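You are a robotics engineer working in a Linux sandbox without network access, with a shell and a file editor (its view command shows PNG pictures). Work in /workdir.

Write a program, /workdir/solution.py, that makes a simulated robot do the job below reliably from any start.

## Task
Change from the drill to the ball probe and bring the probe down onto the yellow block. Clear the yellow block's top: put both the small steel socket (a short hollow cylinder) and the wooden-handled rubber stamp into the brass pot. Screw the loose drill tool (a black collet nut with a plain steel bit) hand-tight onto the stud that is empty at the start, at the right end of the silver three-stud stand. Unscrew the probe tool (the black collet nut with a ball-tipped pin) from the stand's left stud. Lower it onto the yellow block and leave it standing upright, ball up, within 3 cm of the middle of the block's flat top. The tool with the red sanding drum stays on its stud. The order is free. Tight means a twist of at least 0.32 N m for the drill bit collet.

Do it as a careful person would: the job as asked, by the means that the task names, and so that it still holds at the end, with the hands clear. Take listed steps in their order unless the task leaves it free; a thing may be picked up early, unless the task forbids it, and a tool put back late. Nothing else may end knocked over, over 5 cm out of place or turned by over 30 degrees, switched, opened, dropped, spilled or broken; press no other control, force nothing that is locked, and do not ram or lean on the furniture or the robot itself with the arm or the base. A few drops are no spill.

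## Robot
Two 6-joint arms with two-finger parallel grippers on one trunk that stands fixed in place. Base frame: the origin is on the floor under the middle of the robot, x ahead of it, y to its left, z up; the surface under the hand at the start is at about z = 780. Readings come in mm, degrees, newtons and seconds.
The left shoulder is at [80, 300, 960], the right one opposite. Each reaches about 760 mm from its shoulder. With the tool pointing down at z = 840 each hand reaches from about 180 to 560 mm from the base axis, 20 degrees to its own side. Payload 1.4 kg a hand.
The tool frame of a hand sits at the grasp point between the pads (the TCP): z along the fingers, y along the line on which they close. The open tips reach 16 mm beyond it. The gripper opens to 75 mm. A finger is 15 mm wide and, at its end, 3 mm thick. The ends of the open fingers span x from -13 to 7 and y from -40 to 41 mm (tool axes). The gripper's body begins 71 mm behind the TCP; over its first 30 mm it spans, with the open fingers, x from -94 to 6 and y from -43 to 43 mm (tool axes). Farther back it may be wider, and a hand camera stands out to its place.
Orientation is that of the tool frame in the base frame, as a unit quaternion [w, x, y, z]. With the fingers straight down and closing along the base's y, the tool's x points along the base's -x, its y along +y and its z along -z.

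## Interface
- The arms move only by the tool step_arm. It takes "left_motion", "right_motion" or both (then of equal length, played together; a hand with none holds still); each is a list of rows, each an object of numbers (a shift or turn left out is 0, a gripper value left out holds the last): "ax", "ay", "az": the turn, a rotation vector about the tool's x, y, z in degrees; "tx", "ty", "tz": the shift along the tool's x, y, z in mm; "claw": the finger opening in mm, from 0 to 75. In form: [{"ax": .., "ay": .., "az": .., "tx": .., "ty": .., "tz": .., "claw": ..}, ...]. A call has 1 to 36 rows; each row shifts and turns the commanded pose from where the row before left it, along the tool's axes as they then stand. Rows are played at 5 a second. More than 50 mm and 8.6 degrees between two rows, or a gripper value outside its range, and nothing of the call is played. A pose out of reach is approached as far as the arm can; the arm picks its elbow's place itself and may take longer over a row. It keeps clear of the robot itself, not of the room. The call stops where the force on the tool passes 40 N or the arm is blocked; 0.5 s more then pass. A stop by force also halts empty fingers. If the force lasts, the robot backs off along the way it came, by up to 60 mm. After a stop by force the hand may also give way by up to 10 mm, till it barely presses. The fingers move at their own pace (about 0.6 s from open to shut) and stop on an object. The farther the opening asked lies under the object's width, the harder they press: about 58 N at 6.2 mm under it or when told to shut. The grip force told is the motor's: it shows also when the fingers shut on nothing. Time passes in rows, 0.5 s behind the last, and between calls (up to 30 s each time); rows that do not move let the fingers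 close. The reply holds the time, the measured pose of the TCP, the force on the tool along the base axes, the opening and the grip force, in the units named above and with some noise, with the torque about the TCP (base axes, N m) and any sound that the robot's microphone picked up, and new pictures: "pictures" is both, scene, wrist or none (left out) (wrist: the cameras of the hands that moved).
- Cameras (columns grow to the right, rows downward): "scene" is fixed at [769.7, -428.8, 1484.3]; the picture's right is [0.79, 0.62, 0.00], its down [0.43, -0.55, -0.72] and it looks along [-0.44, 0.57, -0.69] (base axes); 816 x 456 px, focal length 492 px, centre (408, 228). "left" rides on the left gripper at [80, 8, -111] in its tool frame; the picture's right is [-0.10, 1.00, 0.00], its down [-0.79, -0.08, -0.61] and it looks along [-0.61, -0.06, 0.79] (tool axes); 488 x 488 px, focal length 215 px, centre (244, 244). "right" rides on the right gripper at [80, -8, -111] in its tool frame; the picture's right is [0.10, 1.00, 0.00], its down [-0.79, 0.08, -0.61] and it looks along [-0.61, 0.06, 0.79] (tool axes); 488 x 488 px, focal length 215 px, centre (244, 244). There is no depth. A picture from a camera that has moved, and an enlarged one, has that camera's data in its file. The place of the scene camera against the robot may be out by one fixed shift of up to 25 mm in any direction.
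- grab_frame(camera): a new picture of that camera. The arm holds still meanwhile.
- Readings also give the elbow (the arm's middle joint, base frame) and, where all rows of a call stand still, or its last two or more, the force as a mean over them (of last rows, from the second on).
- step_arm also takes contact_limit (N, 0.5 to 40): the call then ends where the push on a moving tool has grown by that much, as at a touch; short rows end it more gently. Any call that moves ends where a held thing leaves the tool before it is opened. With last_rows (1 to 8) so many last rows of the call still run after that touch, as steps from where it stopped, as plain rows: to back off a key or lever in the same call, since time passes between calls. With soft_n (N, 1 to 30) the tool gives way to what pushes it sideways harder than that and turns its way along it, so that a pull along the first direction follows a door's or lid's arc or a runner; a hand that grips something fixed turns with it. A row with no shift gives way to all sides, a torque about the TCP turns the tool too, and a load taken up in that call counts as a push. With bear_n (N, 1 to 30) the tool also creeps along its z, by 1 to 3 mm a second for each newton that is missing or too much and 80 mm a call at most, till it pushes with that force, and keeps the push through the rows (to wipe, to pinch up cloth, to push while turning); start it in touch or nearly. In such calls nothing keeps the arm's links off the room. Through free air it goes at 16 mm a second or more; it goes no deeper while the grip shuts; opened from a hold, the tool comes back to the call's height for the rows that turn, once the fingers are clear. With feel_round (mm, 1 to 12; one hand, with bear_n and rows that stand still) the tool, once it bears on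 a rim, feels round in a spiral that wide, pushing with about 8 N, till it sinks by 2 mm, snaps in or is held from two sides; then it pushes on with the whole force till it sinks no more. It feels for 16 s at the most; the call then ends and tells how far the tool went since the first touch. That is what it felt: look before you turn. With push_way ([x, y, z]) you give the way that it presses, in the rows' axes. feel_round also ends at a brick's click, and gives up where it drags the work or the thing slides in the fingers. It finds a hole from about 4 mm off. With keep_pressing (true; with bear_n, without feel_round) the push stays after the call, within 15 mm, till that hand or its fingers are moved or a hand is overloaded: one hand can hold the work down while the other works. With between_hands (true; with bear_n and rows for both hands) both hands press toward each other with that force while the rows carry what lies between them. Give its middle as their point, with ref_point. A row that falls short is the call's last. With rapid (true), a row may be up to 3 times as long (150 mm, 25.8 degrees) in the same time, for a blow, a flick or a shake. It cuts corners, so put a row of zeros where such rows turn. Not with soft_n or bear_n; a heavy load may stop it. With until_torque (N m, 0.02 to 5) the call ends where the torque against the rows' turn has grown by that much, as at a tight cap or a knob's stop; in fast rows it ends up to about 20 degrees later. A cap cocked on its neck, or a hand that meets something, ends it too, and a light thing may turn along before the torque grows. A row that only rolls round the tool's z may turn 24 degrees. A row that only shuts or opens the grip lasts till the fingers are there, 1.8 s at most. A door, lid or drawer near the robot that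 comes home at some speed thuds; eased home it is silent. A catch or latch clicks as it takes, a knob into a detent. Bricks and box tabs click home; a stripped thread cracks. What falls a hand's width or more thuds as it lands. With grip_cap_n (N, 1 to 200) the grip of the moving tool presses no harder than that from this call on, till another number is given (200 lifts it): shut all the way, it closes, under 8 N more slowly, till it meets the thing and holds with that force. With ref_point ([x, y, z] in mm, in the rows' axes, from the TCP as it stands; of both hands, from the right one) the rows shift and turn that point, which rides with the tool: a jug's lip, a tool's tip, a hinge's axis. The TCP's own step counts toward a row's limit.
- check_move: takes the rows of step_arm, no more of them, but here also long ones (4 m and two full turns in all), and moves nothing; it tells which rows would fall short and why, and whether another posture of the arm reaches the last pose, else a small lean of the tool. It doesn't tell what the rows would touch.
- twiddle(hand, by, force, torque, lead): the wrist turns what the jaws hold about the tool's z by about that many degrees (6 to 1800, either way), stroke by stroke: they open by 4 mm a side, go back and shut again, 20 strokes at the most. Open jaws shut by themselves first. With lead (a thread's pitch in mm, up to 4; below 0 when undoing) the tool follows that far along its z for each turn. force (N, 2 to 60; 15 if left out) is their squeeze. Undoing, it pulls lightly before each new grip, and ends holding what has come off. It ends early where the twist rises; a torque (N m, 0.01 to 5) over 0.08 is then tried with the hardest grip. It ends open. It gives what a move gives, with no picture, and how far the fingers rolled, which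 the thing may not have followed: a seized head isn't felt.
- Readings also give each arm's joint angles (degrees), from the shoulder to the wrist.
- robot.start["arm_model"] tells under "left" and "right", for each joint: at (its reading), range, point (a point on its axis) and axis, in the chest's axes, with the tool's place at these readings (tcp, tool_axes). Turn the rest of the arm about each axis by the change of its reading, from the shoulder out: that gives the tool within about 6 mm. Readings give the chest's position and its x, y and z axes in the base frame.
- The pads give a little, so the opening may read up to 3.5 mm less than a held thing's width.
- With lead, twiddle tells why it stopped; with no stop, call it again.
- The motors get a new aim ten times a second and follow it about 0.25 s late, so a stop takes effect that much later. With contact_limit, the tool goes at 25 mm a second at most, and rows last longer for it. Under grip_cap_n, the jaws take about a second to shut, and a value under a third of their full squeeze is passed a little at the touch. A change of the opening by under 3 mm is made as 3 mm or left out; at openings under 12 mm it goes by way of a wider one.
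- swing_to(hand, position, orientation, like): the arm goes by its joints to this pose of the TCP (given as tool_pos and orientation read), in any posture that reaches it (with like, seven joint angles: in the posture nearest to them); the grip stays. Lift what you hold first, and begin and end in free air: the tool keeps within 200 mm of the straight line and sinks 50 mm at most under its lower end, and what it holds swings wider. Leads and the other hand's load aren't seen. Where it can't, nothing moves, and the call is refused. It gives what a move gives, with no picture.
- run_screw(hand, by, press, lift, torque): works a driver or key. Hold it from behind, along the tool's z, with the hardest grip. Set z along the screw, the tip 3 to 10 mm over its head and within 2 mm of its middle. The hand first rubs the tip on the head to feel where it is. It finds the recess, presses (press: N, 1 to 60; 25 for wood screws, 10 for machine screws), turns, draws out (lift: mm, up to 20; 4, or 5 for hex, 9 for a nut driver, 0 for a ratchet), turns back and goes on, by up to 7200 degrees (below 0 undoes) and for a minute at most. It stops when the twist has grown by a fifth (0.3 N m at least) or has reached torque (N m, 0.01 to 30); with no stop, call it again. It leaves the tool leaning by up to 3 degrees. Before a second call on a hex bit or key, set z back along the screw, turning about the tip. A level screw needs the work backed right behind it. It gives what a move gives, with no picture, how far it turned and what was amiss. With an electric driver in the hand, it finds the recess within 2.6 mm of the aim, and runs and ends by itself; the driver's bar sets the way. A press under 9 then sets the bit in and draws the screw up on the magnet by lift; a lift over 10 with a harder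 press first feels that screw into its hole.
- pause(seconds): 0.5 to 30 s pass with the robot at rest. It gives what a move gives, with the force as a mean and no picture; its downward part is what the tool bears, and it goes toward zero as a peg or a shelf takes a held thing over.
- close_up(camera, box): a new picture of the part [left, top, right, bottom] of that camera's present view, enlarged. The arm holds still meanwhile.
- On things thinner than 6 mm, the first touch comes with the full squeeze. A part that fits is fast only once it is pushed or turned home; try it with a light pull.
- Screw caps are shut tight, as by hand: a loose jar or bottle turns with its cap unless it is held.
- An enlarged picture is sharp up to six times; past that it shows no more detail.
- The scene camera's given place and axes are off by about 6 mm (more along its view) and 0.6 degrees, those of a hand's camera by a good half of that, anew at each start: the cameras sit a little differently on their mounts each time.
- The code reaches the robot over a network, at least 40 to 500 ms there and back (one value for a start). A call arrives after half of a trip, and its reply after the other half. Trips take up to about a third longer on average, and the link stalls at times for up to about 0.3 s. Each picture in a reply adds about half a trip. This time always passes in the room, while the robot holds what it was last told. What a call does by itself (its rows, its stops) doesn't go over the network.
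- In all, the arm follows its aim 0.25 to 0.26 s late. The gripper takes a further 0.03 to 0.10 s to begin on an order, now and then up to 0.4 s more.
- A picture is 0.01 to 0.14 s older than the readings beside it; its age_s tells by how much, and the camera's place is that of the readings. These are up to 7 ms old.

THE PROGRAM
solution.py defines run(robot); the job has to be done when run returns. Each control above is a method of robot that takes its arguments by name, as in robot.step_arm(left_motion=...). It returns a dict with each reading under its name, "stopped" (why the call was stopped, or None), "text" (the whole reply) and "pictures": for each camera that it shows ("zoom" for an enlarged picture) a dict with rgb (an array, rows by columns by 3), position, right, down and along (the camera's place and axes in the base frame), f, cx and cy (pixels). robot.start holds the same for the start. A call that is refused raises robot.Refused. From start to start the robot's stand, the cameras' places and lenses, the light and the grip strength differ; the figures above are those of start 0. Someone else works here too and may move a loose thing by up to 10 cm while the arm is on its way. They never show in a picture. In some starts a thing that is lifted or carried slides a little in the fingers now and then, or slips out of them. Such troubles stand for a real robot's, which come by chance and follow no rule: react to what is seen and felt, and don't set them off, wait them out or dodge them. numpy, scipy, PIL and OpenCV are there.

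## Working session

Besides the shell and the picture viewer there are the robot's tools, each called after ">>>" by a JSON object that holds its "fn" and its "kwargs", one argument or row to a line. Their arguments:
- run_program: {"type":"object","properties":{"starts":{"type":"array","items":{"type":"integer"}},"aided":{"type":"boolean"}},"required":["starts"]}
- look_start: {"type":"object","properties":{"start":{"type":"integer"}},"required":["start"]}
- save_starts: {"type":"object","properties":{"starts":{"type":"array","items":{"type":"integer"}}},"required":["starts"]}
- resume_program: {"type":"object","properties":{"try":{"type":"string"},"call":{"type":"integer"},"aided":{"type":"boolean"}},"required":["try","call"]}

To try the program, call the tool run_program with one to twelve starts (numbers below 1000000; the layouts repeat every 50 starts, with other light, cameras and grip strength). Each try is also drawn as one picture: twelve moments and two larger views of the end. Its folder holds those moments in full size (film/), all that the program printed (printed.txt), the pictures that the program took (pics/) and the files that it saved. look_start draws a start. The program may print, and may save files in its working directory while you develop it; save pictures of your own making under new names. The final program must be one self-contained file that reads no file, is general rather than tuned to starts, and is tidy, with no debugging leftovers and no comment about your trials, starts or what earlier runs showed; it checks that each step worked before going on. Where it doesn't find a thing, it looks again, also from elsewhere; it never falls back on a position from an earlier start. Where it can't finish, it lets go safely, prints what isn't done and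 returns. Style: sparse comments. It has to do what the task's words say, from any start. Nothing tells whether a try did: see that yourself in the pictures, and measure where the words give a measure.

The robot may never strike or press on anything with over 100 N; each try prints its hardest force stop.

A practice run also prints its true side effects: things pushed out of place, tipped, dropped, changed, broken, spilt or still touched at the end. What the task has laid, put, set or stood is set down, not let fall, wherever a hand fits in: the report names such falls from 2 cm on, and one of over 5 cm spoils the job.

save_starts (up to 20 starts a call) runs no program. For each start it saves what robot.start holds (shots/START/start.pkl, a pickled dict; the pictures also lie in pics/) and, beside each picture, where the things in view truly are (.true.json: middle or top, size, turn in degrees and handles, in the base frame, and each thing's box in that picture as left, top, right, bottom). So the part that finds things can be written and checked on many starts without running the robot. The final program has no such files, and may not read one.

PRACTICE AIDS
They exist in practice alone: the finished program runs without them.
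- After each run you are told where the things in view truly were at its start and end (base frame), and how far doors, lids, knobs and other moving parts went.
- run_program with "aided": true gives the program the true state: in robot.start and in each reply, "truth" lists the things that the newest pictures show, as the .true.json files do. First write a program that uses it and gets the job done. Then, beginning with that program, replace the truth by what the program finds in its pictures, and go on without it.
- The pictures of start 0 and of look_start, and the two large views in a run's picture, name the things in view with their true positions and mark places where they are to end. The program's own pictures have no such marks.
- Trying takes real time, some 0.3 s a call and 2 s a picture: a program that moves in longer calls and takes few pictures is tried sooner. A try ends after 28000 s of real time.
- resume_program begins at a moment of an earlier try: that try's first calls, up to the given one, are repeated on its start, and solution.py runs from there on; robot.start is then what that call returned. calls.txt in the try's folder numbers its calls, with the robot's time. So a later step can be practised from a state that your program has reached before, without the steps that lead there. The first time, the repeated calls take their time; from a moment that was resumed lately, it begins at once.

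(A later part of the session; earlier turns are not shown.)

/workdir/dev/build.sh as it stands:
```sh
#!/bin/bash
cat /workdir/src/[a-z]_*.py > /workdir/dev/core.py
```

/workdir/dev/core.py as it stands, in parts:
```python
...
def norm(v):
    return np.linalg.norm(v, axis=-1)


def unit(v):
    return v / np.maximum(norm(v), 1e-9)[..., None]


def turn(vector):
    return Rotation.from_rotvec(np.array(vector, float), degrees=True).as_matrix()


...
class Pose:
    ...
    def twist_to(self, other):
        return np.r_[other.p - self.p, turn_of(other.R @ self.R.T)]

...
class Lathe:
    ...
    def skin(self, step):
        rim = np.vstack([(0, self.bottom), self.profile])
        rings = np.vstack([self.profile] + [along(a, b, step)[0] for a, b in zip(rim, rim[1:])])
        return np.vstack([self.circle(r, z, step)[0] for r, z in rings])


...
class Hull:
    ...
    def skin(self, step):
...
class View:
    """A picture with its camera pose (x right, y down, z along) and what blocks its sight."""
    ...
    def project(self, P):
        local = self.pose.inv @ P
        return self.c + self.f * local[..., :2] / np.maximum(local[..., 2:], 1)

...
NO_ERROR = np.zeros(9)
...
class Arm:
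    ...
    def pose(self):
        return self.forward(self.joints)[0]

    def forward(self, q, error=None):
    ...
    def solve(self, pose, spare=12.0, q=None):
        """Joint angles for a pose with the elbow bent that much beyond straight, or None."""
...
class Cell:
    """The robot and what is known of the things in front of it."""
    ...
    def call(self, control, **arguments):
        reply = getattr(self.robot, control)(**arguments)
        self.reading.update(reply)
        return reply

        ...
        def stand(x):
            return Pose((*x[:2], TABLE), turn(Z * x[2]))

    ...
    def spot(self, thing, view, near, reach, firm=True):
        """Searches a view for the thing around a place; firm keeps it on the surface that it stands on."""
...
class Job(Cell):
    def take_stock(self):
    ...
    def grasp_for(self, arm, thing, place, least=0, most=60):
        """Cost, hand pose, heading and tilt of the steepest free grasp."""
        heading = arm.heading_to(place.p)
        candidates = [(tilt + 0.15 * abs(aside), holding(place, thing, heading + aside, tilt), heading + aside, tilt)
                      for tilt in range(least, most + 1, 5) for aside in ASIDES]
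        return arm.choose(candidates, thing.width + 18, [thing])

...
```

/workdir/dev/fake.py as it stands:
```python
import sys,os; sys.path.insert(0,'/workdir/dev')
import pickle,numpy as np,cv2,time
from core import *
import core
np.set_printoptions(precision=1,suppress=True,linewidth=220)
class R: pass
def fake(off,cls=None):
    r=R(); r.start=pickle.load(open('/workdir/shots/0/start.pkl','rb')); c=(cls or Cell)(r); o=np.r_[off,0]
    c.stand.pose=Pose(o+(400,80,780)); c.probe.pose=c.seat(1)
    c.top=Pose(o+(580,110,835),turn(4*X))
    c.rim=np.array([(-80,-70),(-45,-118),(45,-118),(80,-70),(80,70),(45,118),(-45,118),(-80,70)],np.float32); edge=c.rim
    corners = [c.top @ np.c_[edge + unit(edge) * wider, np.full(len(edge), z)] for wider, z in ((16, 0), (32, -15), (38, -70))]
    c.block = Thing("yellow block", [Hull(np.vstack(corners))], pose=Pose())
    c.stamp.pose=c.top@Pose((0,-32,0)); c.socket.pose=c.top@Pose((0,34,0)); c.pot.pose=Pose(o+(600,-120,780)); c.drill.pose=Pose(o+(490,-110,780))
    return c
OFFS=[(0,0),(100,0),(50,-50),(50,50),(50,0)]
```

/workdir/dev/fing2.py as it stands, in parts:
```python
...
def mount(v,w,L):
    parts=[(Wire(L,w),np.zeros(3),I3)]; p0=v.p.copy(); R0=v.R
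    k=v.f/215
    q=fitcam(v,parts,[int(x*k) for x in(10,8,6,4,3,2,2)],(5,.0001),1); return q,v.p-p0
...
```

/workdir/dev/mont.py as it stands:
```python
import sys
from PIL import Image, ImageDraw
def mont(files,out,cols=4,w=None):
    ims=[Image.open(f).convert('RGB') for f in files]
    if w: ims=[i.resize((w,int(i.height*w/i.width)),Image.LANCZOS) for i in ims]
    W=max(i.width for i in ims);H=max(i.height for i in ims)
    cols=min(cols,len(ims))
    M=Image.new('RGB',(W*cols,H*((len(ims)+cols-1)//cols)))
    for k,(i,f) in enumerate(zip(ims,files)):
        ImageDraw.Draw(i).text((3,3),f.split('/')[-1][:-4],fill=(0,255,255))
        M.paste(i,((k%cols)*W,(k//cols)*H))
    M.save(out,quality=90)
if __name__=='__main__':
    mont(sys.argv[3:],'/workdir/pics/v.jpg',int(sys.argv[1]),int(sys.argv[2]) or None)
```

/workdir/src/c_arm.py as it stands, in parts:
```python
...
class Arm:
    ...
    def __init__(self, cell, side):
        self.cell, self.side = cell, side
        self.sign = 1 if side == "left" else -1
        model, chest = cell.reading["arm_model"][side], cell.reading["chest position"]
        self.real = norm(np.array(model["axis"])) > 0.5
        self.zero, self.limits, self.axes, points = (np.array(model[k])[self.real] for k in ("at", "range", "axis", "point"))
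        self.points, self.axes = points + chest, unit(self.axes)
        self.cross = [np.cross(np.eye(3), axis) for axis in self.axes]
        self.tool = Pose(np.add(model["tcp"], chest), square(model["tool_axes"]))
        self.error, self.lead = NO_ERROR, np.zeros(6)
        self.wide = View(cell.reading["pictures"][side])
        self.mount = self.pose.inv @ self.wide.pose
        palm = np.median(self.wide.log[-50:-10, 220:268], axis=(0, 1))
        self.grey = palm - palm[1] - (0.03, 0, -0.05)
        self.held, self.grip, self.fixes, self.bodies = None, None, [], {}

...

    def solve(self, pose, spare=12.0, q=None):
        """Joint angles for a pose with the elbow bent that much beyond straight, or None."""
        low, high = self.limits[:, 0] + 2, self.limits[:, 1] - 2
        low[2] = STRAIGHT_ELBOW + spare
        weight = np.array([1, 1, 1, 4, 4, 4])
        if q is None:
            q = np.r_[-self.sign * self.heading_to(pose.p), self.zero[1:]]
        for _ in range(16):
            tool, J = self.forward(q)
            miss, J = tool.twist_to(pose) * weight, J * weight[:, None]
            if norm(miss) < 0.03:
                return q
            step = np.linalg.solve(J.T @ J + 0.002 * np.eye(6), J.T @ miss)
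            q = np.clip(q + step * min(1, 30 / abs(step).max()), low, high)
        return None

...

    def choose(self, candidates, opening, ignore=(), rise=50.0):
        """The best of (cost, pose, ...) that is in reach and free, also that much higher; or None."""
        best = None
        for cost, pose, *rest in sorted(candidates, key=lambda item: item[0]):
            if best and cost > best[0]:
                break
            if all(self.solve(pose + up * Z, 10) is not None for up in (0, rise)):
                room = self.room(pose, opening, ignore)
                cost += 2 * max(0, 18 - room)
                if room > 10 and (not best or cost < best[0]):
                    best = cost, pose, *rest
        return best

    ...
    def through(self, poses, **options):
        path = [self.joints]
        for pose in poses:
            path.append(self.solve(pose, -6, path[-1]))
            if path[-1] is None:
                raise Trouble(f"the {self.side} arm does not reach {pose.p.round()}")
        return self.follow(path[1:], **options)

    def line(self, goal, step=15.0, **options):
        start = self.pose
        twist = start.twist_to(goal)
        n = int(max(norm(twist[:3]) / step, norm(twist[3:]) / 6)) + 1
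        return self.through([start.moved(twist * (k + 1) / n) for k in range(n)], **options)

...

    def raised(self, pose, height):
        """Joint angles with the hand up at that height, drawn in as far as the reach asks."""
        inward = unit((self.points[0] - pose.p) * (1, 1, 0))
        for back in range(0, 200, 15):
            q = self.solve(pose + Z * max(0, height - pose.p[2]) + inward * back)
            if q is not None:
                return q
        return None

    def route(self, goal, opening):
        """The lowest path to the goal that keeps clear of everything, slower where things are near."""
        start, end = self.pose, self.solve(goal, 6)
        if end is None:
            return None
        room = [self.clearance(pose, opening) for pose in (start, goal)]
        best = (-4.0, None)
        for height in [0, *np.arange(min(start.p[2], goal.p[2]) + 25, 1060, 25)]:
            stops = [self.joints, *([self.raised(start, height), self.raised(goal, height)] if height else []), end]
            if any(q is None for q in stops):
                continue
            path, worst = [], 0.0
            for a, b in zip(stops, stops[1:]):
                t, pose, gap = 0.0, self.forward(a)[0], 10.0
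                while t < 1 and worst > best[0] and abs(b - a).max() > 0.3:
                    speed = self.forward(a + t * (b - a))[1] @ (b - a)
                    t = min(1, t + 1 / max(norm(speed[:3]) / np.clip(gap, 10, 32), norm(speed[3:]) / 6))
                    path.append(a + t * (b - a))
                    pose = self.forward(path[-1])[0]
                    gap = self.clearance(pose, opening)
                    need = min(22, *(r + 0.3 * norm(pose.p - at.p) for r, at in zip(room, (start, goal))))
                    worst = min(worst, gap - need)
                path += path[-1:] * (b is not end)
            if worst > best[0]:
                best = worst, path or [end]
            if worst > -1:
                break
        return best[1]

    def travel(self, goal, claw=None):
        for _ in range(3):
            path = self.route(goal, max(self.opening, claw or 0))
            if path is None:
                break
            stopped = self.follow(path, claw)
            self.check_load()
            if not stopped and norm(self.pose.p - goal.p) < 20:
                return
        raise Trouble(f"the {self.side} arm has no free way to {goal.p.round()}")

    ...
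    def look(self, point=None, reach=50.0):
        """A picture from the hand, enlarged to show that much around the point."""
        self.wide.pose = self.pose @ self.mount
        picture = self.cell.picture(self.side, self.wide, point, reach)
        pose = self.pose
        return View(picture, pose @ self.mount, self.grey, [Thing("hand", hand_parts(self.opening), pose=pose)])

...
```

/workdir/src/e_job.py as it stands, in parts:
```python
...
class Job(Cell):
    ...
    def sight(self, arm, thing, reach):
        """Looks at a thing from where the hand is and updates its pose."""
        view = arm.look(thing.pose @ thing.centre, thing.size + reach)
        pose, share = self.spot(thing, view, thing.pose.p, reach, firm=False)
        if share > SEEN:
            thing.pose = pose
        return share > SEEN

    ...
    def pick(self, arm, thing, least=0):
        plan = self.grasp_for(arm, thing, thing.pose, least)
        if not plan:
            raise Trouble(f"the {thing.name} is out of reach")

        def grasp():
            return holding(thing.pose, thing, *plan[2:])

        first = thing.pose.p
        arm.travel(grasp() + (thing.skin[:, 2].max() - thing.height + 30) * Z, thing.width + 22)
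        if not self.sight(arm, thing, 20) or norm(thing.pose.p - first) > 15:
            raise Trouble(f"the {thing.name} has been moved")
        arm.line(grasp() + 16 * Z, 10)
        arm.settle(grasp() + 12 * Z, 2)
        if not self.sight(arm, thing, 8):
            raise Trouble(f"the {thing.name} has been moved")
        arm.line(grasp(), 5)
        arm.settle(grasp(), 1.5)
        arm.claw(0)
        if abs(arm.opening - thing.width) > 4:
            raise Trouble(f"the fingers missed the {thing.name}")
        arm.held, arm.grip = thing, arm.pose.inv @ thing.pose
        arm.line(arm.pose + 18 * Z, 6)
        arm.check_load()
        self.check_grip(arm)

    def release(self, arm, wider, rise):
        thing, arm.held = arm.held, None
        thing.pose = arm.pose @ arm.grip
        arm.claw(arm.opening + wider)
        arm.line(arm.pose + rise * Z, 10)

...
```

View /workdir/pics/v.jpg

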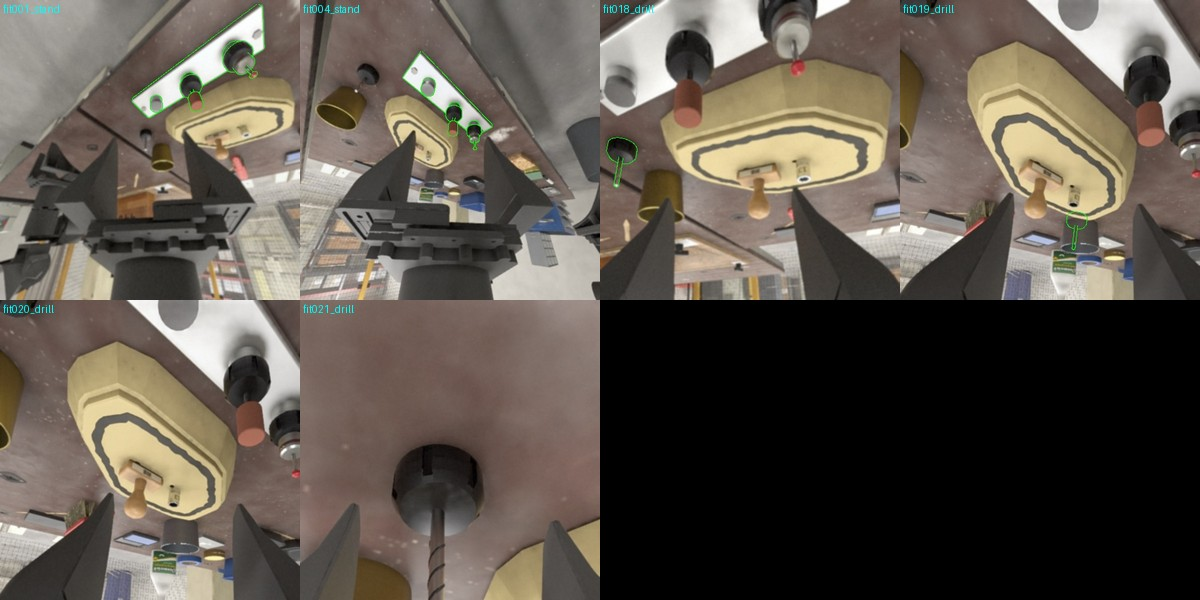

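```bash
cd /workdir/dev; cat > p.py <<'E'
from fake import *
np.set_printoptions(precision=2)
start,calls=pickle.load(open('/workdir/runs/010_start1/calls.pkl','rb'))
r=R(); r.start=start; c=Cell(r); a=c.right
for n,k,rep in calls[-3:]:
    c.reading.update(rep); print(n,a.joints,a.pose.p,a.pose.axis,a.pose.R[:,1],rep['stopped'])
v=View(rep['pictures']['zoom']); print(v.pose.p,v.pose.axis,v.project(np.array([[590,-110,790.],[590,-110,817]])),v.c,v.f)
print([ (t['name'],t.get('centre'),t['box']) for t in rep['truth']])
E
python3 p.py; tail -n 15 ../runs/010_start1/calls.txt | cut -c1-150 | tail -3
```

```text
step_arm [-14.82  -9.12 111.45  63.37  88.01  -0.4 ] [ 300.18 -357.98  983.18] [ 0.25 -0.03 -0.97] [0.24 0.97 0.03] None
step_arm [19.99 70.62 16.41 70.9  87.4   0.8 ] [ 583.4  -101.    881.01] [ 0.34  0.17 -0.93] [-0.35  0.94  0.05] None
close_up [19.99 70.62 16.41 70.9  87.4   0.8 ] [ 583.4  -101.    881.01] [ 0.34  0.17 -0.93] [-0.35  0.94  0.05] None
[ 476.9 -152.3  945.8] [ 0.77  0.37 -0.52] [[201.71 171.96]
 [199.38 242.34]] [245.1 429.3] 676.5
20 29.5 s step_arm
21 38.5 s step_arm
22 38.7 s close_upTraceback (most recent call last):
  File "/workdir/dev/p.py", line 8, in <module>
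    print([ (t['name'],t.get('centre'),t['box']) for t in rep['truth']])
                                       ~^^^^^^^
KeyError: 'box'
```

```bash
cd /workdir/dev; sed -i "s/t\['box'\]/t.get('box')/" p.py; python3 p.py | tail -1; python3 mont.py 2 600 $(ls ../runs/010_start1/film/* | tail -2)
```

```text
[('socket', [680.0, 144.0, 852.0], None), ('brass oil pot', [700.0, -120.0, 820.0], None), ('rubber stamp', [680.0, 78.0, 872.0], None), ('right collet stud', [500.0, -5.0, 809.0], None), ('left collet stud', [500.0, 165.0, 809.0], None), ('ball probe collet', [500.0, 165.0, 853.0], None), ('yellow block top', None, None), ('drill bit collet', [590.0, -110.0, 817.0], None), ('sanding drum collet', [500.0, 80.0, 853.0], None), ('small yellow block', [678.0, 110.0, 813.0], None), ('sanding block', [480.0, 480.0, 795.0], None), ('sponge', [480.0, 630.0, 796.0], None)]
```

View /workdir/pics/v.jpg

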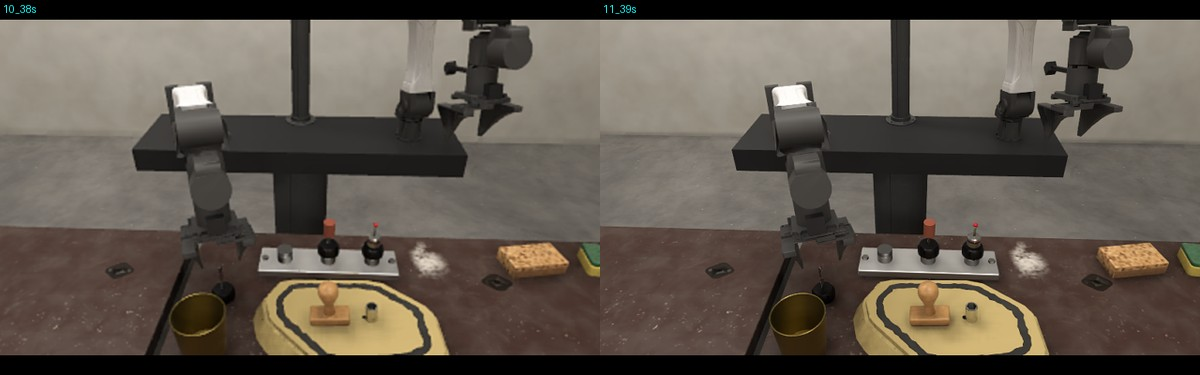

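```bash
cd /workdir/dev; cat > replay.py <<'E'
import sys,os; sys.path.insert(0,'/workdir/dev')
import pickle,numpy as np,cv2,time
class End(Exception): pass
class Replay:
    class Refused(Exception): pass
    def __init__(s,run):
        s.start,s.calls=pickle.load(open(f'/workdir/runs/{run}/calls.pkl','rb')); s.i=0
    def __getattr__(s,name):
        def f(**k):
            if s.i>=len(s.calls): raise End()
            n,kk,r=s.calls[s.i]; s.i+=1
            if n!=name: raise End(f'call {s.i}: {n} vs {name}')
            r.setdefault('text',''); return r
        return f
E
cat > p.py <<'E'
from fake import *; from replay import *
np.set_printoptions(precision=2)
r=Replay('010_start1'); c=Job(r); c.take_stock()
for a in c.arms:
    print(a.error)
    for q,seen,w in a.fixes: print('  ',q,c.stand.pose.twist_to(a.forward(q)[0]@seen),'raw',c.stand.pose.twist_to(a.forward(q,NO_ERROR)[0]@seen))
print(c.stand.pose.p,c.drill.pose.p)
a=c.right
c.reading.update(r.calls[-1][2]); print(a.pose.p,a.pose.axis,a.mount.p)
v=View(r.calls[-1][2]['pictures']['zoom'],a.pose@a.mount,a.grey); print(v.project(c.drill.pose@np.array([[0,0,10],[0,0,37]])))
p,s=c.spot(c.drill,v,c.drill.pose.p,70,False); print(p.p,s)
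E
python3 p.py
```

```text
[ 0.51 -0.67 -0.13 -1.29 -0.72  1.74 -4.46 -0.58 -1.22]
   [35.53 40.09 44.4  80.81 90.29  1.1 ] [-0.2  -0.35  0.4   0.21  0.09  0.04] raw [ 1.05 16.58 -4.22  2.38  1.1  -0.93]
   [ 25.71  23.92  84.52  48.81  86.79 -11.  ] [ 0.51 -0.42 -0.31 -0.09  0.39 -0.09] raw [-0.95 14.69 -8.02  2.01  1.58 -0.87]
   [22.5  29.52 70.43 51.72 90.9   0.1 ] [-0.02  0.85  0.17 -0.01  0.17  0.15] raw [-2.84 18.33 -7.7   2.18  1.54 -0.49]
[-0.54  0.5   0.4   3.43  2.05 -0.11  4.46  0.58  3.75]
   [41.36 35.81 48.82 72.42 90.31  1.3 ] [ 0.34 -0.13 -0.9   0.29 -0.53  0.28] raw [ 6.47 36.25 13.92  4.61 -2.51  1.44]
   [40.1  43.69 51.01 57.72 83.5  -9.7 ] [-1.11  0.7   0.    0.27 -0.37  0.14] raw [ 4.15 31.81 12.52  4.49 -2.48  1.45]
   [34.98 44.8  43.48 55.97 88.4   1.  ] [ 0.84 -0.37  0.17  0.28 -0.19 -0.19] raw [ 8.62 30.05 14.13  4.21 -2.73  1.4 ]
[500.02  74.2  780.  ] [ 585.05 -114.59  779.93]
[ 286.97 -361.22  982.69] [ 0.17 -0.05 -0.98] [  76.75   -8.46 -104.06]
[[700.11 474.85]
 [718.35 508.64]]Traceback (most recent call last):
  File "/workdir/dev/p.py", line 11, in <module>
    p,s=c.spot(c.drill,v,c.drill.pose.p,70,False); print(p.p,s)
                                                         ^^^
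AttributeError: 'NoneType' object has no attribute 'p'
```

```bash
cd /workdir/dev; sed -i 's/c.reading.update(r.calls\[-1\]\[2\])/c.reading.update(r.calls[-2][2])/' p.py; cat >> p.py <<'E'
print(r.calls[-1][2].keys(), {k:v for k,v in r.calls[-1][2]['pictures']['zoom'].items() if k!='rgb'})
print(a.wide.pose.p, a.wide.c, a.wide.f)
E
python3 p.py | tail -6
```

```text
[ 576.38 -116.47  875.58] [ 0.28  0.11 -0.95] [  76.75   -8.46 -104.06]
[[248.4  179.47]
 [246.02 245.2 ]]
[ 627.72 -104.17  782.99] 0.6176470588235294
dict_keys(['stopped', '3.15 times; it has an f, cx and cy of its own', 'truth', 'pictures']) {'position': array([ 476.9, -152.3,  945.8]), 'right': array([-0.43,  0.9 ,  0.01]), 'down': array([0.48, 0.21, 0.85]), 'along': array([ 0.77,  0.37, -0.52]), 'f': 676.5, 'cx': 245.6, 'cy': 429.8, 'age_s': 0.098}
[ 414.45  -68.03 1033.56] [243.5 243.5] 214.9
```

```bash
cd /workdir; cp solution.py dev/exp_screw.py; cat > solution.py <<'E'
def run(robot):
    import numpy as np
    for i in range(3):
        r=robot.close_up(camera='right',box=[166,108,321,262]); print(r['pictures']['zoom']['position'],r['pictures']['zoom']['along'])
        r=robot.pause(seconds=1); print(r['right_tool_pos'],r['right_joint angles'])
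E
```

```text
(no output)
```

>>> {"fn": "resume_program", "kwargs": {
  "try": "010_start1",
  "call": 21
}}

```text
start 1: the program ran to its end; ended at 44 s after 6 calls; force stops 0; side effects: none; picture: runs/011_start1/film.png
truly, at the start (base frame, mm): socket middle [680.0, 144.0, 852.0], turned -90.0 degrees; brass oil pot middle [700.0, -120.0, 820.0], turned -90.0 degrees; rubber stamp middle [680.0, 78.0, 872.0], turned -90.0 degrees; right collet stud middle [500.0, -5.0, 809.0], turned -90.0 degrees; left collet stud middle [500.0, 165.0, 809.0], turned -90.0 degrees; ball probe collet middle [500.0, 165.0, 853.0], turned -90.0 degrees; yellow block top top [680.0, 110.0, 835.0], turned 0.0 degrees; sanding block middle [480.0, 480.0, 795.0], turned -80.0 degrees; sanding drum collet middle [500.0, 80.0, 853.0], turned -90.0 degrees; drill bit collet middle [590.0, -110.0, 817.0], turned -90.0 degrees; small yellow block middle [678.0, 110.0, 813.0], turned 0.0 degrees; sponge middle [480.0, 630.0, 796.0]; index card middle [610.0, 640.0, 781.0], turned -95.0 degrees
truly, at the end (base frame, mm): socket middle [680.0, 144.0, 852.0], turned -90.0 degrees; brass oil pot middle [700.0, -120.0, 820.0], turned -90.0 degrees; rubber stamp middle [680.0, 78.0, 872.0], turned -90.0 degrees; right collet stud middle [500.0, -5.0, 809.0], turned -90.0 degrees; left collet stud middle [500.0, 165.0, 809.0], turned -90.0 degrees; ball probe collet middle [500.0, 165.0, 853.0], turned -90.0 degrees; yellow block top top [680.0, 110.0, 835.0], turned 0.0 degrees; drill bit collet middle [590.0, -110.0, 817.0], turned -90.0 degrees; sanding drum collet middle [500.0, 80.0, 853.0], turned -90.0 degrees; small yellow block middle [678.0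, 110.0, 813.0], turned 0.0 degrees; sanding block middle [480.0, 480.0, 795.0], turned -80.0 degrees; sponge middle [480.0, 630.0, 796.0]
[ 477.  -152.2  946.1] [ 0.7692  0.3692 -0.5215]
[576.3, -103.7, 864.3] [20.0, 71.2, 0.0, 18.7, 70.9, 87.4, 0.8]
[ 474.4 -153.2  941.7] [ 0.7565  0.3645 -0.5429]
[576.3, -103.6, 864.5] [20.0, 71.2, 0.0, 18.7, 70.9, 87.4, 0.8]
[ 474.4 -153.2  941.8] [ 0.7567  0.3646 -0.5426]
[576.3, -103.6, 864.7] [20.0, 71.2, 0.0, 18.7, 70.9, 87.4, 0.8]
```

```bash
cd /workdir; python3 dev/mont.py 3 300 $(ls runs/011_start1/pics/*zoom.png | tail -3); python3 - <<'E'
import pickle,numpy as np
np.set_printoptions(precision=1,suppress=True,linewidth=200)
start,calls=pickle.load(open('/workdir/runs/010_start1/calls.pkl','rb'))
for r in calls[-2][1]['right_motion'][-6:]: print(np.array([r[k] for k in ('tx','ty','tz','ax','ay','az')]))
E
```

```text
[-15.5  21.2  18.6  -0.9  -0.6  -2.4]
[-12.9  21.9  19.8  -0.9  -0.6  -2.3]
[-10.2  22.5  20.7  -1.   -0.6  -2.3]
[-7.4 23.1 21.3 -1.  -0.6 -2.3]
[-4.6 23.5 21.6 -1.  -0.6 -2.3]
[-1.   8.3  7.7 -0.4 -0.2 -0.8]
```

View /workdir/pics/v.jpg

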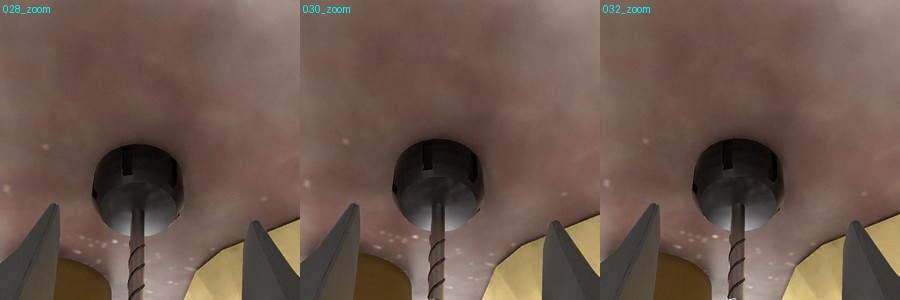

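```bash
cd /workdir/dev; cat > p.py <<'E'
from fake import *; from replay import *
np.set_printoptions(precision=2)
r=Replay('010_start1'); c=Job(r); c.take_stock(); a=c.right
plan=c.grasp_for(a,c.drill,c.drill.pose,20); print(plan[0],plan[1].p,plan[2:])
goal=plan[1]+91*Z; q=a.solve(goal,6); print(q,a.forward(q,NO_ERROR)[0].p)
p=a.forward(a.joints,NO_ERROR)[0]
for row in r.calls[-2][1]['right_motion']:
    p=p@Pose([row[k] for k in('tx','ty','tz')],turn([row[k] for k in('ax','ay','az')]))
print(p.p,p.axis)
for dz in (0,10,30,50,70,91): print(dz,a.solve(plan[1]+dz*Z,0))
E
python3 p.py; grep -n -i -E "reach|short" ../runs/010_start1/log.txt | head
```

```text
24.576014514441795 [ 580.93 -116.22  801.97] (np.float64(19.4593089032488), 20)
[19.95 66.91 20.15 68.41 87.53  0.19] [ 587.69 -100.8   899.09]
[588.11 -99.62 893.08] [ 0.36  0.18 -0.91]
0 [19.95 63.35 48.01 44.12 87.53  0.19]
10 [19.95 62.84 46.72 45.92 87.53  0.19]
30 [19.95 62.16 43.47 49.84 87.53  0.19]
50 [19.95 62.07 39.1  54.31 87.53  0.19]
70 [19.95 62.94 32.86 59.68 87.53  0.19]
91 [19.95 66.91 20.15 68.41 87.53  0.19]
```

```bash
cd /workdir; python3 - <<'E'
s=open('src/c_arm.py').read()
s=s.replace("def solve(self, pose, spare=12.0, q=None):","def solve(self, pose, spare=22.0, q=None):")
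s=s.replace("self.solve(pose + up * Z, 10) is not None for up in (0, rise)","self.solve(pose + up * Z, 19) is not None for up in (0, rise)")
s=s.replace("ignore=(), rise=50.0):","ignore=(), rise=25.0):")
s=s.replace("self.solve(pose, -6, path[-1])","self.solve(pose, 3, path[-1])")
s=s.replace("self.solve(goal, 6)","self.solve(goal, 12)")
a=s.index('    def raised'); b=s.index('    def route')
s=s[:a]+'''    def above(self, pose, rise):
        """The pose that much higher, drawn in as far as the reach asks."""
        inward = unit((self.points[0] - pose.p) * (1, 1, 0))
        for back in range(0, 200, 8):
            if self.solve(higher := pose + Z * max(0, rise) + inward * back, 18) is not None:
                return higher
        return pose

'''+s[b:]
s=s.replace('''            stops = [self.joints, *([self.raised(start, height), self.raised(goal, height)] if height else []), end]''','''            high = [self.solve(self.above(pose, height - pose.p[2]), 3) for pose in (start, goal) if height]
            stops = [self.joints, *high, end]''')
s=s.replace('''        self.wide.pose = self.pose @ self.mount
        picture = self.cell.picture(self.side, self.wide, point, reach)
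''','''        for _ in range(3):
            self.wide.pose = self.pose @ self.mount
            picture = self.cell.picture(self.side, self.wide, point, reach)
            if norm(self.forward(self.joints, NO_ERROR)[0] @ self.lens - picture["position"]) < 1:
                break
            self.cell.call("pause", seconds=0.5)
''')
s=s.replace('''        palm = np.median''','''        self.lens = self.mount.p
        palm = np.median''')
open('src/c_arm.py','w').write(s)
s=open('src/e_job.py').read()
s=s.replace("arm.travel(grasp() + (thing.skin[:, 2].max() - thing.height + 30) * Z, thing.width + 22)","arm.travel(arm.above(grasp(), thing.skin[:, 2].max() - thing.height + 30), thing.width + 22)")
s=s.replace("self.sight(arm, thing, 20)","self.sight(arm, thing, 30)").replace("first) > 15","first) > 20")
s=s.replace("arm.line(arm.pose + rise * Z, 10)","arm.line(arm.above(arm.pose, rise), 10)")
open('src/e_job.py','w').write(s)
E
dev/build.sh; sed -i 's/a.travel(at(H\[0\],90),64)/a.travel(a.above(at(H[0],0),90),64)/; s/a.line(a.pose+80\*Z)/a.line(a.above(a.pose,80))/' dev/exp_screw.py; cp dev/exp_screw.py solution.py
```

```text
(no output)
```

>>> {"fn": "run_program", "kwargs": {
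  "starts": [1],
  "aided": true
}}

```text
start 1: the program ran to its end; ended at 136 s after 104 calls; force stops 0; side effects: none; picture: runs/012_start1/film.png
truly, at the start (base frame, mm): socket middle [680.0, 144.0, 852.0], turned -90.0 degrees; brass oil pot middle [700.0, -120.0, 820.0], turned -90.0 degrees; rubber stamp middle [680.0, 78.0, 872.0], turned -90.0 degrees; right collet stud middle [500.0, -5.0, 809.0], turned -90.0 degrees; left collet stud middle [500.0, 165.0, 809.0], turned -90.0 degrees; ball probe collet middle [500.0, 165.0, 853.0], turned -90.0 degrees; yellow block top top [680.0, 110.0, 835.0], turned 0.0 degrees; sanding block middle [480.0, 480.0, 795.0], turned -80.0 degrees; sanding drum collet middle [500.0, 80.0, 853.0], turned -90.0 degrees; drill bit collet middle [590.0, -110.0, 817.0], turned -90.0 degrees; small yellow block middle [678.0, 110.0, 813.0], turned 0.0 degrees; sponge middle [480.0, 630.0, 796.0]; index card middle [610.0, 640.0, 781.0], turned -95.0 degrees
truly, at the end (base frame, mm): socket middle [680.0, 144.0, 852.0], turned -90.0 degrees; brass oil pot middle [700.0, -120.0, 820.0], turned -90.0 degrees; rubber stamp middle [680.0, 78.0, 872.0], turned -90.0 degrees; right collet stud middle [500.0, -5.0, 809.0], turned -90.0 degrees; left collet stud middle [500.0, 165.0, 809.0], turned -90.0 degrees; ball probe collet middle [500.0, 165.0, 853.0], turned -90.0 degrees; yellow block top top [680.0, 110.0, 835.0], turned 0.0 degrees; sanding drum collet middle [500.0, 80.0, 853.0], turned -90.0 degrees; small yellow block middle [678.0, 110.0, 813.0], turned 0.0 degrees; drill bit collet middle [483.0, -175.0, 784.0], turned 142.0 degrees; sanding block middle [480.0, 480.0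, 795.0], turned -80.0 degrees; scrap tin middle [900.0, 350.0, 818.0], turned -90.0 degrees
travel(a.above(at(H[0],0),90),64); c.sight_on_stand(a,PROBE,1,0); a.line(at(H[0],14),10); c.sight_on_stand(a,PROBE,1,0); a.line(at(H[0],0),5); a.settle(at(H[0],0)); a.claw(0)
                                         ~~~~~~~~~~~~~~~~^^^^^^^^^^^^^
  File "/workdir/dev/core.py", line 947, in sight_on_stand
    raise Trouble("the stand is not where it was")
core.Trouble: the stand is not where it was
```

```bash
cd /workdir/runs/012_start1; sed -n '/^#21 /,$p' log.txt | grep -v "^  File\|^    " | sed 's/step_arm //; s/close_up.*//' | cut -c1-150 | head -60; python3 ../../dev/mont.py 5 280 $(ls fit*.jpg | tail -n +21)
```

```text
#21 t=27.0 r n=4   p=[510.2, 20.7, 995.7] F=[-11.6, -8.9, -6.0] M=[0.06, -0.08, 0.09] w=75.1 g=0.0
#22 grab_frame {'camera': 'right'}
   detect[6] stand [499.8  73.6 778.5] [ 0.1 -0.1 -1.5] share 0.86 0.4s
#23 
#24 t=32.2 r n=16   p=[301.0, -358.8, 983.9] F=[4.1, -0.6, 1.9] M=[-0.01, 0.0, 0.01] w=75.1 g=0.1
   detect[7] stamp [684.   69.9 829.2] [ 4.9  1.2 -0.9] share 0.79 0.5s
   detect[8] stamp [764.6  40.5 780. ] [  0.   -0.1 132. ] share 0.58 0.2s
   detect[9] stamp [685.4  72.2 829.2] [ 4.3  0.5 -1.5] share 0.85 0.5s
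   detect[10] stamp [788.1 111.3 780. ] [ -0.2   0.2 143.8] share 0.64 0.3s
   detect[11] socket [684.  135.9 834.5] [ 4.9  0.2 -0. ] share 0.61 0.2s
   detect[12] socket [551.4 165.  780. ] [0.1 0.  0. ] share 0.30 0.2s
   detect[13] socket [684.4 135.5 834.7] [4.8 0.2 0. ] share 0.81 0.2s
   detect[14] socket [796.1 101.6 780. ] [0.  0.1 0. ] share 0.76 0.2s
   detect[15] brass pot [ 691.4 -126.6  780. ] [0.8 0.7 0. ] share 0.70 0.3s
   detect[16] brass pot [565.4 -21.7 780. ] [-0.3 -0.5  0. ] share 0.21 0.4s
   detect[17] drill tool [688.1 -19.7 821.7] [ 4.8  0.2 -0. ] share 0.33 0.2s
   detect[18] drill tool [ 583.1 -113.9  779.9] [ 0.3  0.1 -0. ] share 0.73 0.3s
   detect[19] drill tool [745.  212.4 840.6] [ 4.9  0.3 -0. ] share 0.43 0.1s
   detect[20] drill tool share 0.00 0.2s
#25 t=40.4 r n=14 [63.5]  p=[584.1, -98.5, 903.5] F=[-12.9, -4.6, -2.1] M=[0.02, -0.06, 0.0] w=63.9 g=0.1
#26 
#27 t=41.9 pause r n=0  {'seconds': 0.5} p=[580.4, -99.4, 895.3] F=[-10.1, -3.9, -2.4] M=[0.01, -0.07, -0.01] w=63.9 g=0.1
#28 
#29 t=43.4 pause r n=0  {'seconds': 0.5} p=[582.0, -98.7, 897.9] F=[-9.4, -3.0, -2.8] M=[0.0, -0.07, 0.04] w=63.9 g=0.2
#30 
   detect[21] drill tool [ 592.6 -115.7  782.7] [-0.7 -0.4  0. ] share 0.85 0.2s
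#31 t=46.2 r n=8   p=[593.6, -104.1, 825.8] F=[5.6, 3.0, 1.3] M=[0.02, 0.08, -0.02] w=63.9 g=0.0
#32 t=47.2 r n=1   p=[596.5, -101.7, 826.0] F=[-15.3, -5.1, -0.9] M=[0.03, -0.08, 0.04] w=63.9 g=0.1
#33 
   detect[22] drill tool [ 586.  -117.2  779.7] [-0.6 -0.5 -0. ] share 0.94 0.1s
#34 t=49.1 r n=4   p=[589.7, -104.0, 805.2] F=[9.0, 3.5, 0.1] M=[0.02, 0.06, 0.03] w=63.9 g=0.0
#35 t=50.0 r n=1   p=[589.8, -103.0, 805.7] F=[9.1, 3.8, -0.8] M=[-0.06, 0.07, 0.01] w=63.9 g=0.0
#36 t=51.3 r n=2 [0.0]  p=[589.4, -102.2, 805.4] F=[8.9, 2.0, 1.3] M=[-0.01, 0.04, 0.02] w=41.1 g=58.9
#37 t=52.9 r n=4   p=[586.5, -104.1, 816.8] F=[6.4, 2.6, -3.7] M=[-0.01, -0.08, -0.01] w=41.1 g=58.9
#38 
   fit[23] drill tool [ 3.7  0.  17.7] [  27.5 -157.6   -4.7] moved [ 1.3  1.1 -1.9 -0.2  0.1  0.1] share 0.97
[np.float64(-30.48713135916337), np.float64(-22.48713135916337), np.float64(-14.48713135916337), np.float64(-6.487131359163371), np.float64(1.51286864
#39 t=57.9 r n=17   p=[500.7, 2.9, 872.7] F=[8.3, 5.0, -1.2] M=[-0.03, 0.01, -0.07] w=41.1 g=59.7
#40 t=58.8 r n=1   p=[501.0, 2.4, 863.8] F=[-3.6, -2.0, -0.5] M=[-0.07, -0.01, -0.04] w=41.1 g=59.1
#41 
   fit[24] drill tool [ 3.5 -0.  17.9] [  27.5 -157.7   -4.9] moved [-0.2 -0.   0.2  0.2 -0.1 -0.1] share 0.96
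#42 
   fit[25] stud [495.1 -10.1 780.9] [ 0.  -0.  -1.7] moved [-1.5  0.9  0.9  0.  -0.   0. ] share 0.82
#43 t=60.7 r n=2   p=[500.0, 5.1, 852.6] F=[4.6, 2.0, 0.7] M=[-0.01, 0.05, -0.02] w=41.1 g=58.8
#44 t=61.6 r n=1   p=[499.7, 5.5, 852.5] F=[2.3, 0.7, -1.3] M=[0.02, -0.01, -0.01] w=41.1 g=58.9
#45 t=62.5 r n=1   p=[497.9, 2.8, 852.1] F=[5.0, 2.3, -2.2] M=[0.07, -0.04, 0.07] w=41.1 g=58.8
#46 t=63.4 r n=1   p=[499.9, 6.0, 854.1] F=[-2.9, -2.7, -1.4] M=[0.0, 0.0, -0.01] w=41.1 g=58.9
#47 t=64.4 r n=1   p=[499.3, 4.3, 856.1] F=[2.0, 0.0, -1.0] M=[-0.01, 0.01, 0.0] w=41.1 g=59.3
#48 t=65.3 r n=1   p=[501.0, 6.1, 853.1] F=[0.3, -0.2, 1.3] M=[0.04, 0.04, 0.03] w=41.1 g=59.1
rel [ 1.9  1.6 12.5]
#49 
TRUTH {'centre': [503.0, -5.0, 866.0], 'yaw': -20.0, 'tilt': 0, 'foot_top_z': [829.0, 903.0]}
#50 t=66.5 r n=1   p=[500.6, 6.0, 849.3] F=[0.3, 0.8, 1.1] M=[0.01, 0.02, 0.05] w=41.1 g=58.8
#51 t=67.4 r n=1   p=[500.7, 6.5, 845.9] F=[4.8, 3.2, 1.4] M=[-0.11, 0.0, 0.04] w=41.1 g=59.4
#52 t=68.3 r n=1   p=[500.8, 6.6, 845.6] F=[6.7, 3.8, 4.0] M=[-0.1, 0.04, 0.04] w=41.1 g=59.2
#53 t=69.2 r n=1   p=[500.6, 6.5, 845.2] F=[8.1, 4.5, 4.4] M=[-0.15, 0.13, 0.05] w=41.1 g=58.4
#54 t=70.1 r n=1   p=[500.5, 6.5, 844.9] F=[4.6, 2.3, 6.8] M=[-0.19, 0.13, 0.04] w=41.1 g=58.8
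rel [1.3 2.  4.3] 11.721999691710266
#55 t=73.8 r n=15  {'until_torque': 0.25} p=[500.8, 7.3, 844.3] F=[6.7, 3.5, 4.4] M=[-0.07, 0.18, 0.04] w=41.1 g=58.8
rel [ 5.  -2.1  5. ]
```

View /workdir/pics/v.jpg

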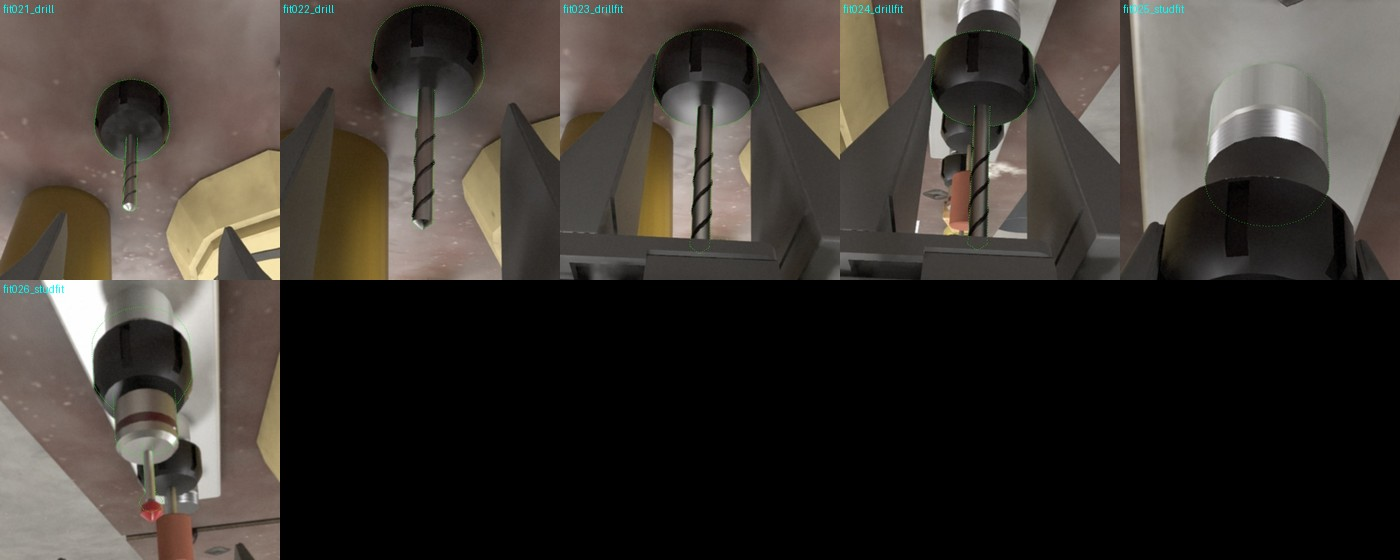

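```bash
cd /workdir/runs/012_start1; sed -n '/^#55 /,/^#80 /p' log.txt | grep -v "^  File\|^    " | sed 's/step_arm //; s/close_up.*//' | cut -c1-190 | grep -v '^#[0-9]* $'; python3 ../../dev/mont.py 5 280 $(ls pics/*zoom.png | tail -n 8 | head -5)
```

```text
#55 t=73.8 r n=15  {'until_torque': 0.25} p=[500.8, 7.3, 844.3] F=[6.7, 3.5, 4.4] M=[-0.07, 0.18, 0.04] w=41.1 g=58.8
rel [ 5.  -2.1  5. ]
TRUTH {'centre': [506.0, -9.0, 859.0], 'yaw': -140.0, 'tilt': 1, 'foot_top_z': [822.0, 896.0]}
#57 t=75.0 r n=1   p=[497.7, 5.5, 844.8] F=[-4.8, -4.5, -1.7] M=[-0.02, -0.05, 0.04] w=41.1 g=58.9
#58 t=76.3 r n=2 [56.0]  p=[498.5, 6.9, 845.6] F=[-6.2, -5.5, 0.7] M=[-0.05, -0.08, 0.04] w=56.1 g=0.0
#59 t=80.2 r n=16   p=[499.1, 8.7, 846.2] F=[-2.8, -2.5, -0.2] M=[0.0, -0.04, -0.05] w=56.1 g=0.0
#60 t=81.1 r n=1   p=[499.6, 4.9, 844.9] F=[-1.5, -0.1, 1.2] M=[0.03, 0.04, -0.03] w=56.1 g=0.1
#61 t=82.8 r n=2 [0.0]  p=[501.2, 4.4, 845.0] F=[2.1, 1.3, 2.2] M=[-0.11, 0.05, -0.03] w=0.0 g=44.8
#62 t=83.7 r n=1   p=[501.5, 4.6, 844.5] F=[8.4, 5.1, 5.8] M=[-0.15, 0.09, -0.02] w=0.0 g=45.6
#63 t=84.6 r n=1   p=[501.6, 4.4, 844.2] F=[7.3, 5.0, 6.8] M=[-0.17, 0.08, -0.03] w=0.0 g=45.6
#64 t=85.5 r n=1   p=[501.5, 4.5, 844.1] F=[7.7, 5.5, 7.0] M=[-0.2, 0.11, 0.02] w=0.0 g=45.2
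#65 t=89.2 r n=15  {'until_torque': 0.25} p=[499.7, 11.3, 843.3] F=[-7.7, -6.4, 1.6] M=[0.0, -0.05, 0.11] w=0.0 g=45.3
rel [4.  1.9 3.9]
TRUTH {'centre': [483.0, -175.0, 784.0], 'yaw': 142.0, 'tilt': 86, 'foot_top_z': [758.0, 810.0]}
#67 t=90.5 r n=1   p=[494.7, 8.1, 843.5] F=[-11.3, -10.2, 14.7] M=[0.02, -0.02, 0.01] w=0.0 g=45.6
#68 t=92.2 r n=2 [56.0]  p=[493.8, 6.6, 842.3] F=[1.0, 0.4, 2.1] M=[-0.12, 0.05, 0.06] w=55.8 g=0.0
#69 t=96.0 r n=15   p=[499.9, 7.9, 841.9] F=[3.2, 2.7, 0.9] M=[-0.06, -0.02, -0.1] w=55.8 g=0.1
#70 t=96.9 r n=1   p=[497.2, 3.1, 840.2] F=[-2.4, -0.4, -0.8] M=[0.02, -0.01, -0.02] w=55.8 g=0.1
#71 t=97.8 r n=1   p=[500.8, 4.1, 841.1] F=[3.6, 2.4, -1.0] M=[-0.04, 0.04, -0.08] w=55.8 g=0.0
#72 t=99.1 r n=2 [0.0]  p=[498.9, 4.3, 840.8] F=[-5.4, -2.9, -1.1] M=[0.05, -0.08, -0.06] w=29.2 g=58.8
#73 t=100.1 r n=15  {'until_torque': 0.25} p=[498.3, 5.4, 840.6] F=[-0.3, 1.3, -0.6] M=[0.15, -0.77, -0.52] w=29.2 g=59.0 STOP stopped in row 2 (right hand): the torque grew by the amount as
rel [-1.1  0.6  0.2]
TRUTH {'centre': [483.0, -175.0, 784.0], 'yaw': 142.0, 'tilt': 86, 'foot_top_z': [758.0, 810.0]}
#75 t=101.8 r n=2 [56.0]  p=[499.2, 5.7, 843.7] F=[-5.6, -2.1, 0.2] M=[-0.02, -0.05, -0.08] w=56.1 g=0.1
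#76 t=102.9 r n=2   p=[500.6, 4.7, 840.0] F=[0.6, 0.7, 1.5] M=[-0.06, -0.02, -0.03] w=56.1 g=0.1
#77 t=104.2 r n=2 [0.0]  p=[499.2, 4.4, 839.3] F=[1.5, 0.6, 1.1] M=[-0.19, 0.39, 0.07] w=29.2 g=58.5
#78 t=105.1 r n=1   p=[498.8, 5.3, 840.5] F=[12.0, 6.0, 0.5] M=[-0.24, 0.77, 0.65] w=29.2 g=59.2
turned 0.1994286062235915
#79 t=106.1 r n=1   p=[498.7, 5.3, 840.7] F=[14.2, 4.9, 0.5] M=[-0.23, 0.89, 1.01] w=29.2 g=58.9
turned 0.47907696484855933
#80 t=107.0 r n=1   p=[498.6, 5.2, 840.4] F=[10.8, 5.3, 1.5] M=[-0.14, 0.53, 1.28] w=29.2 g=59.1
```

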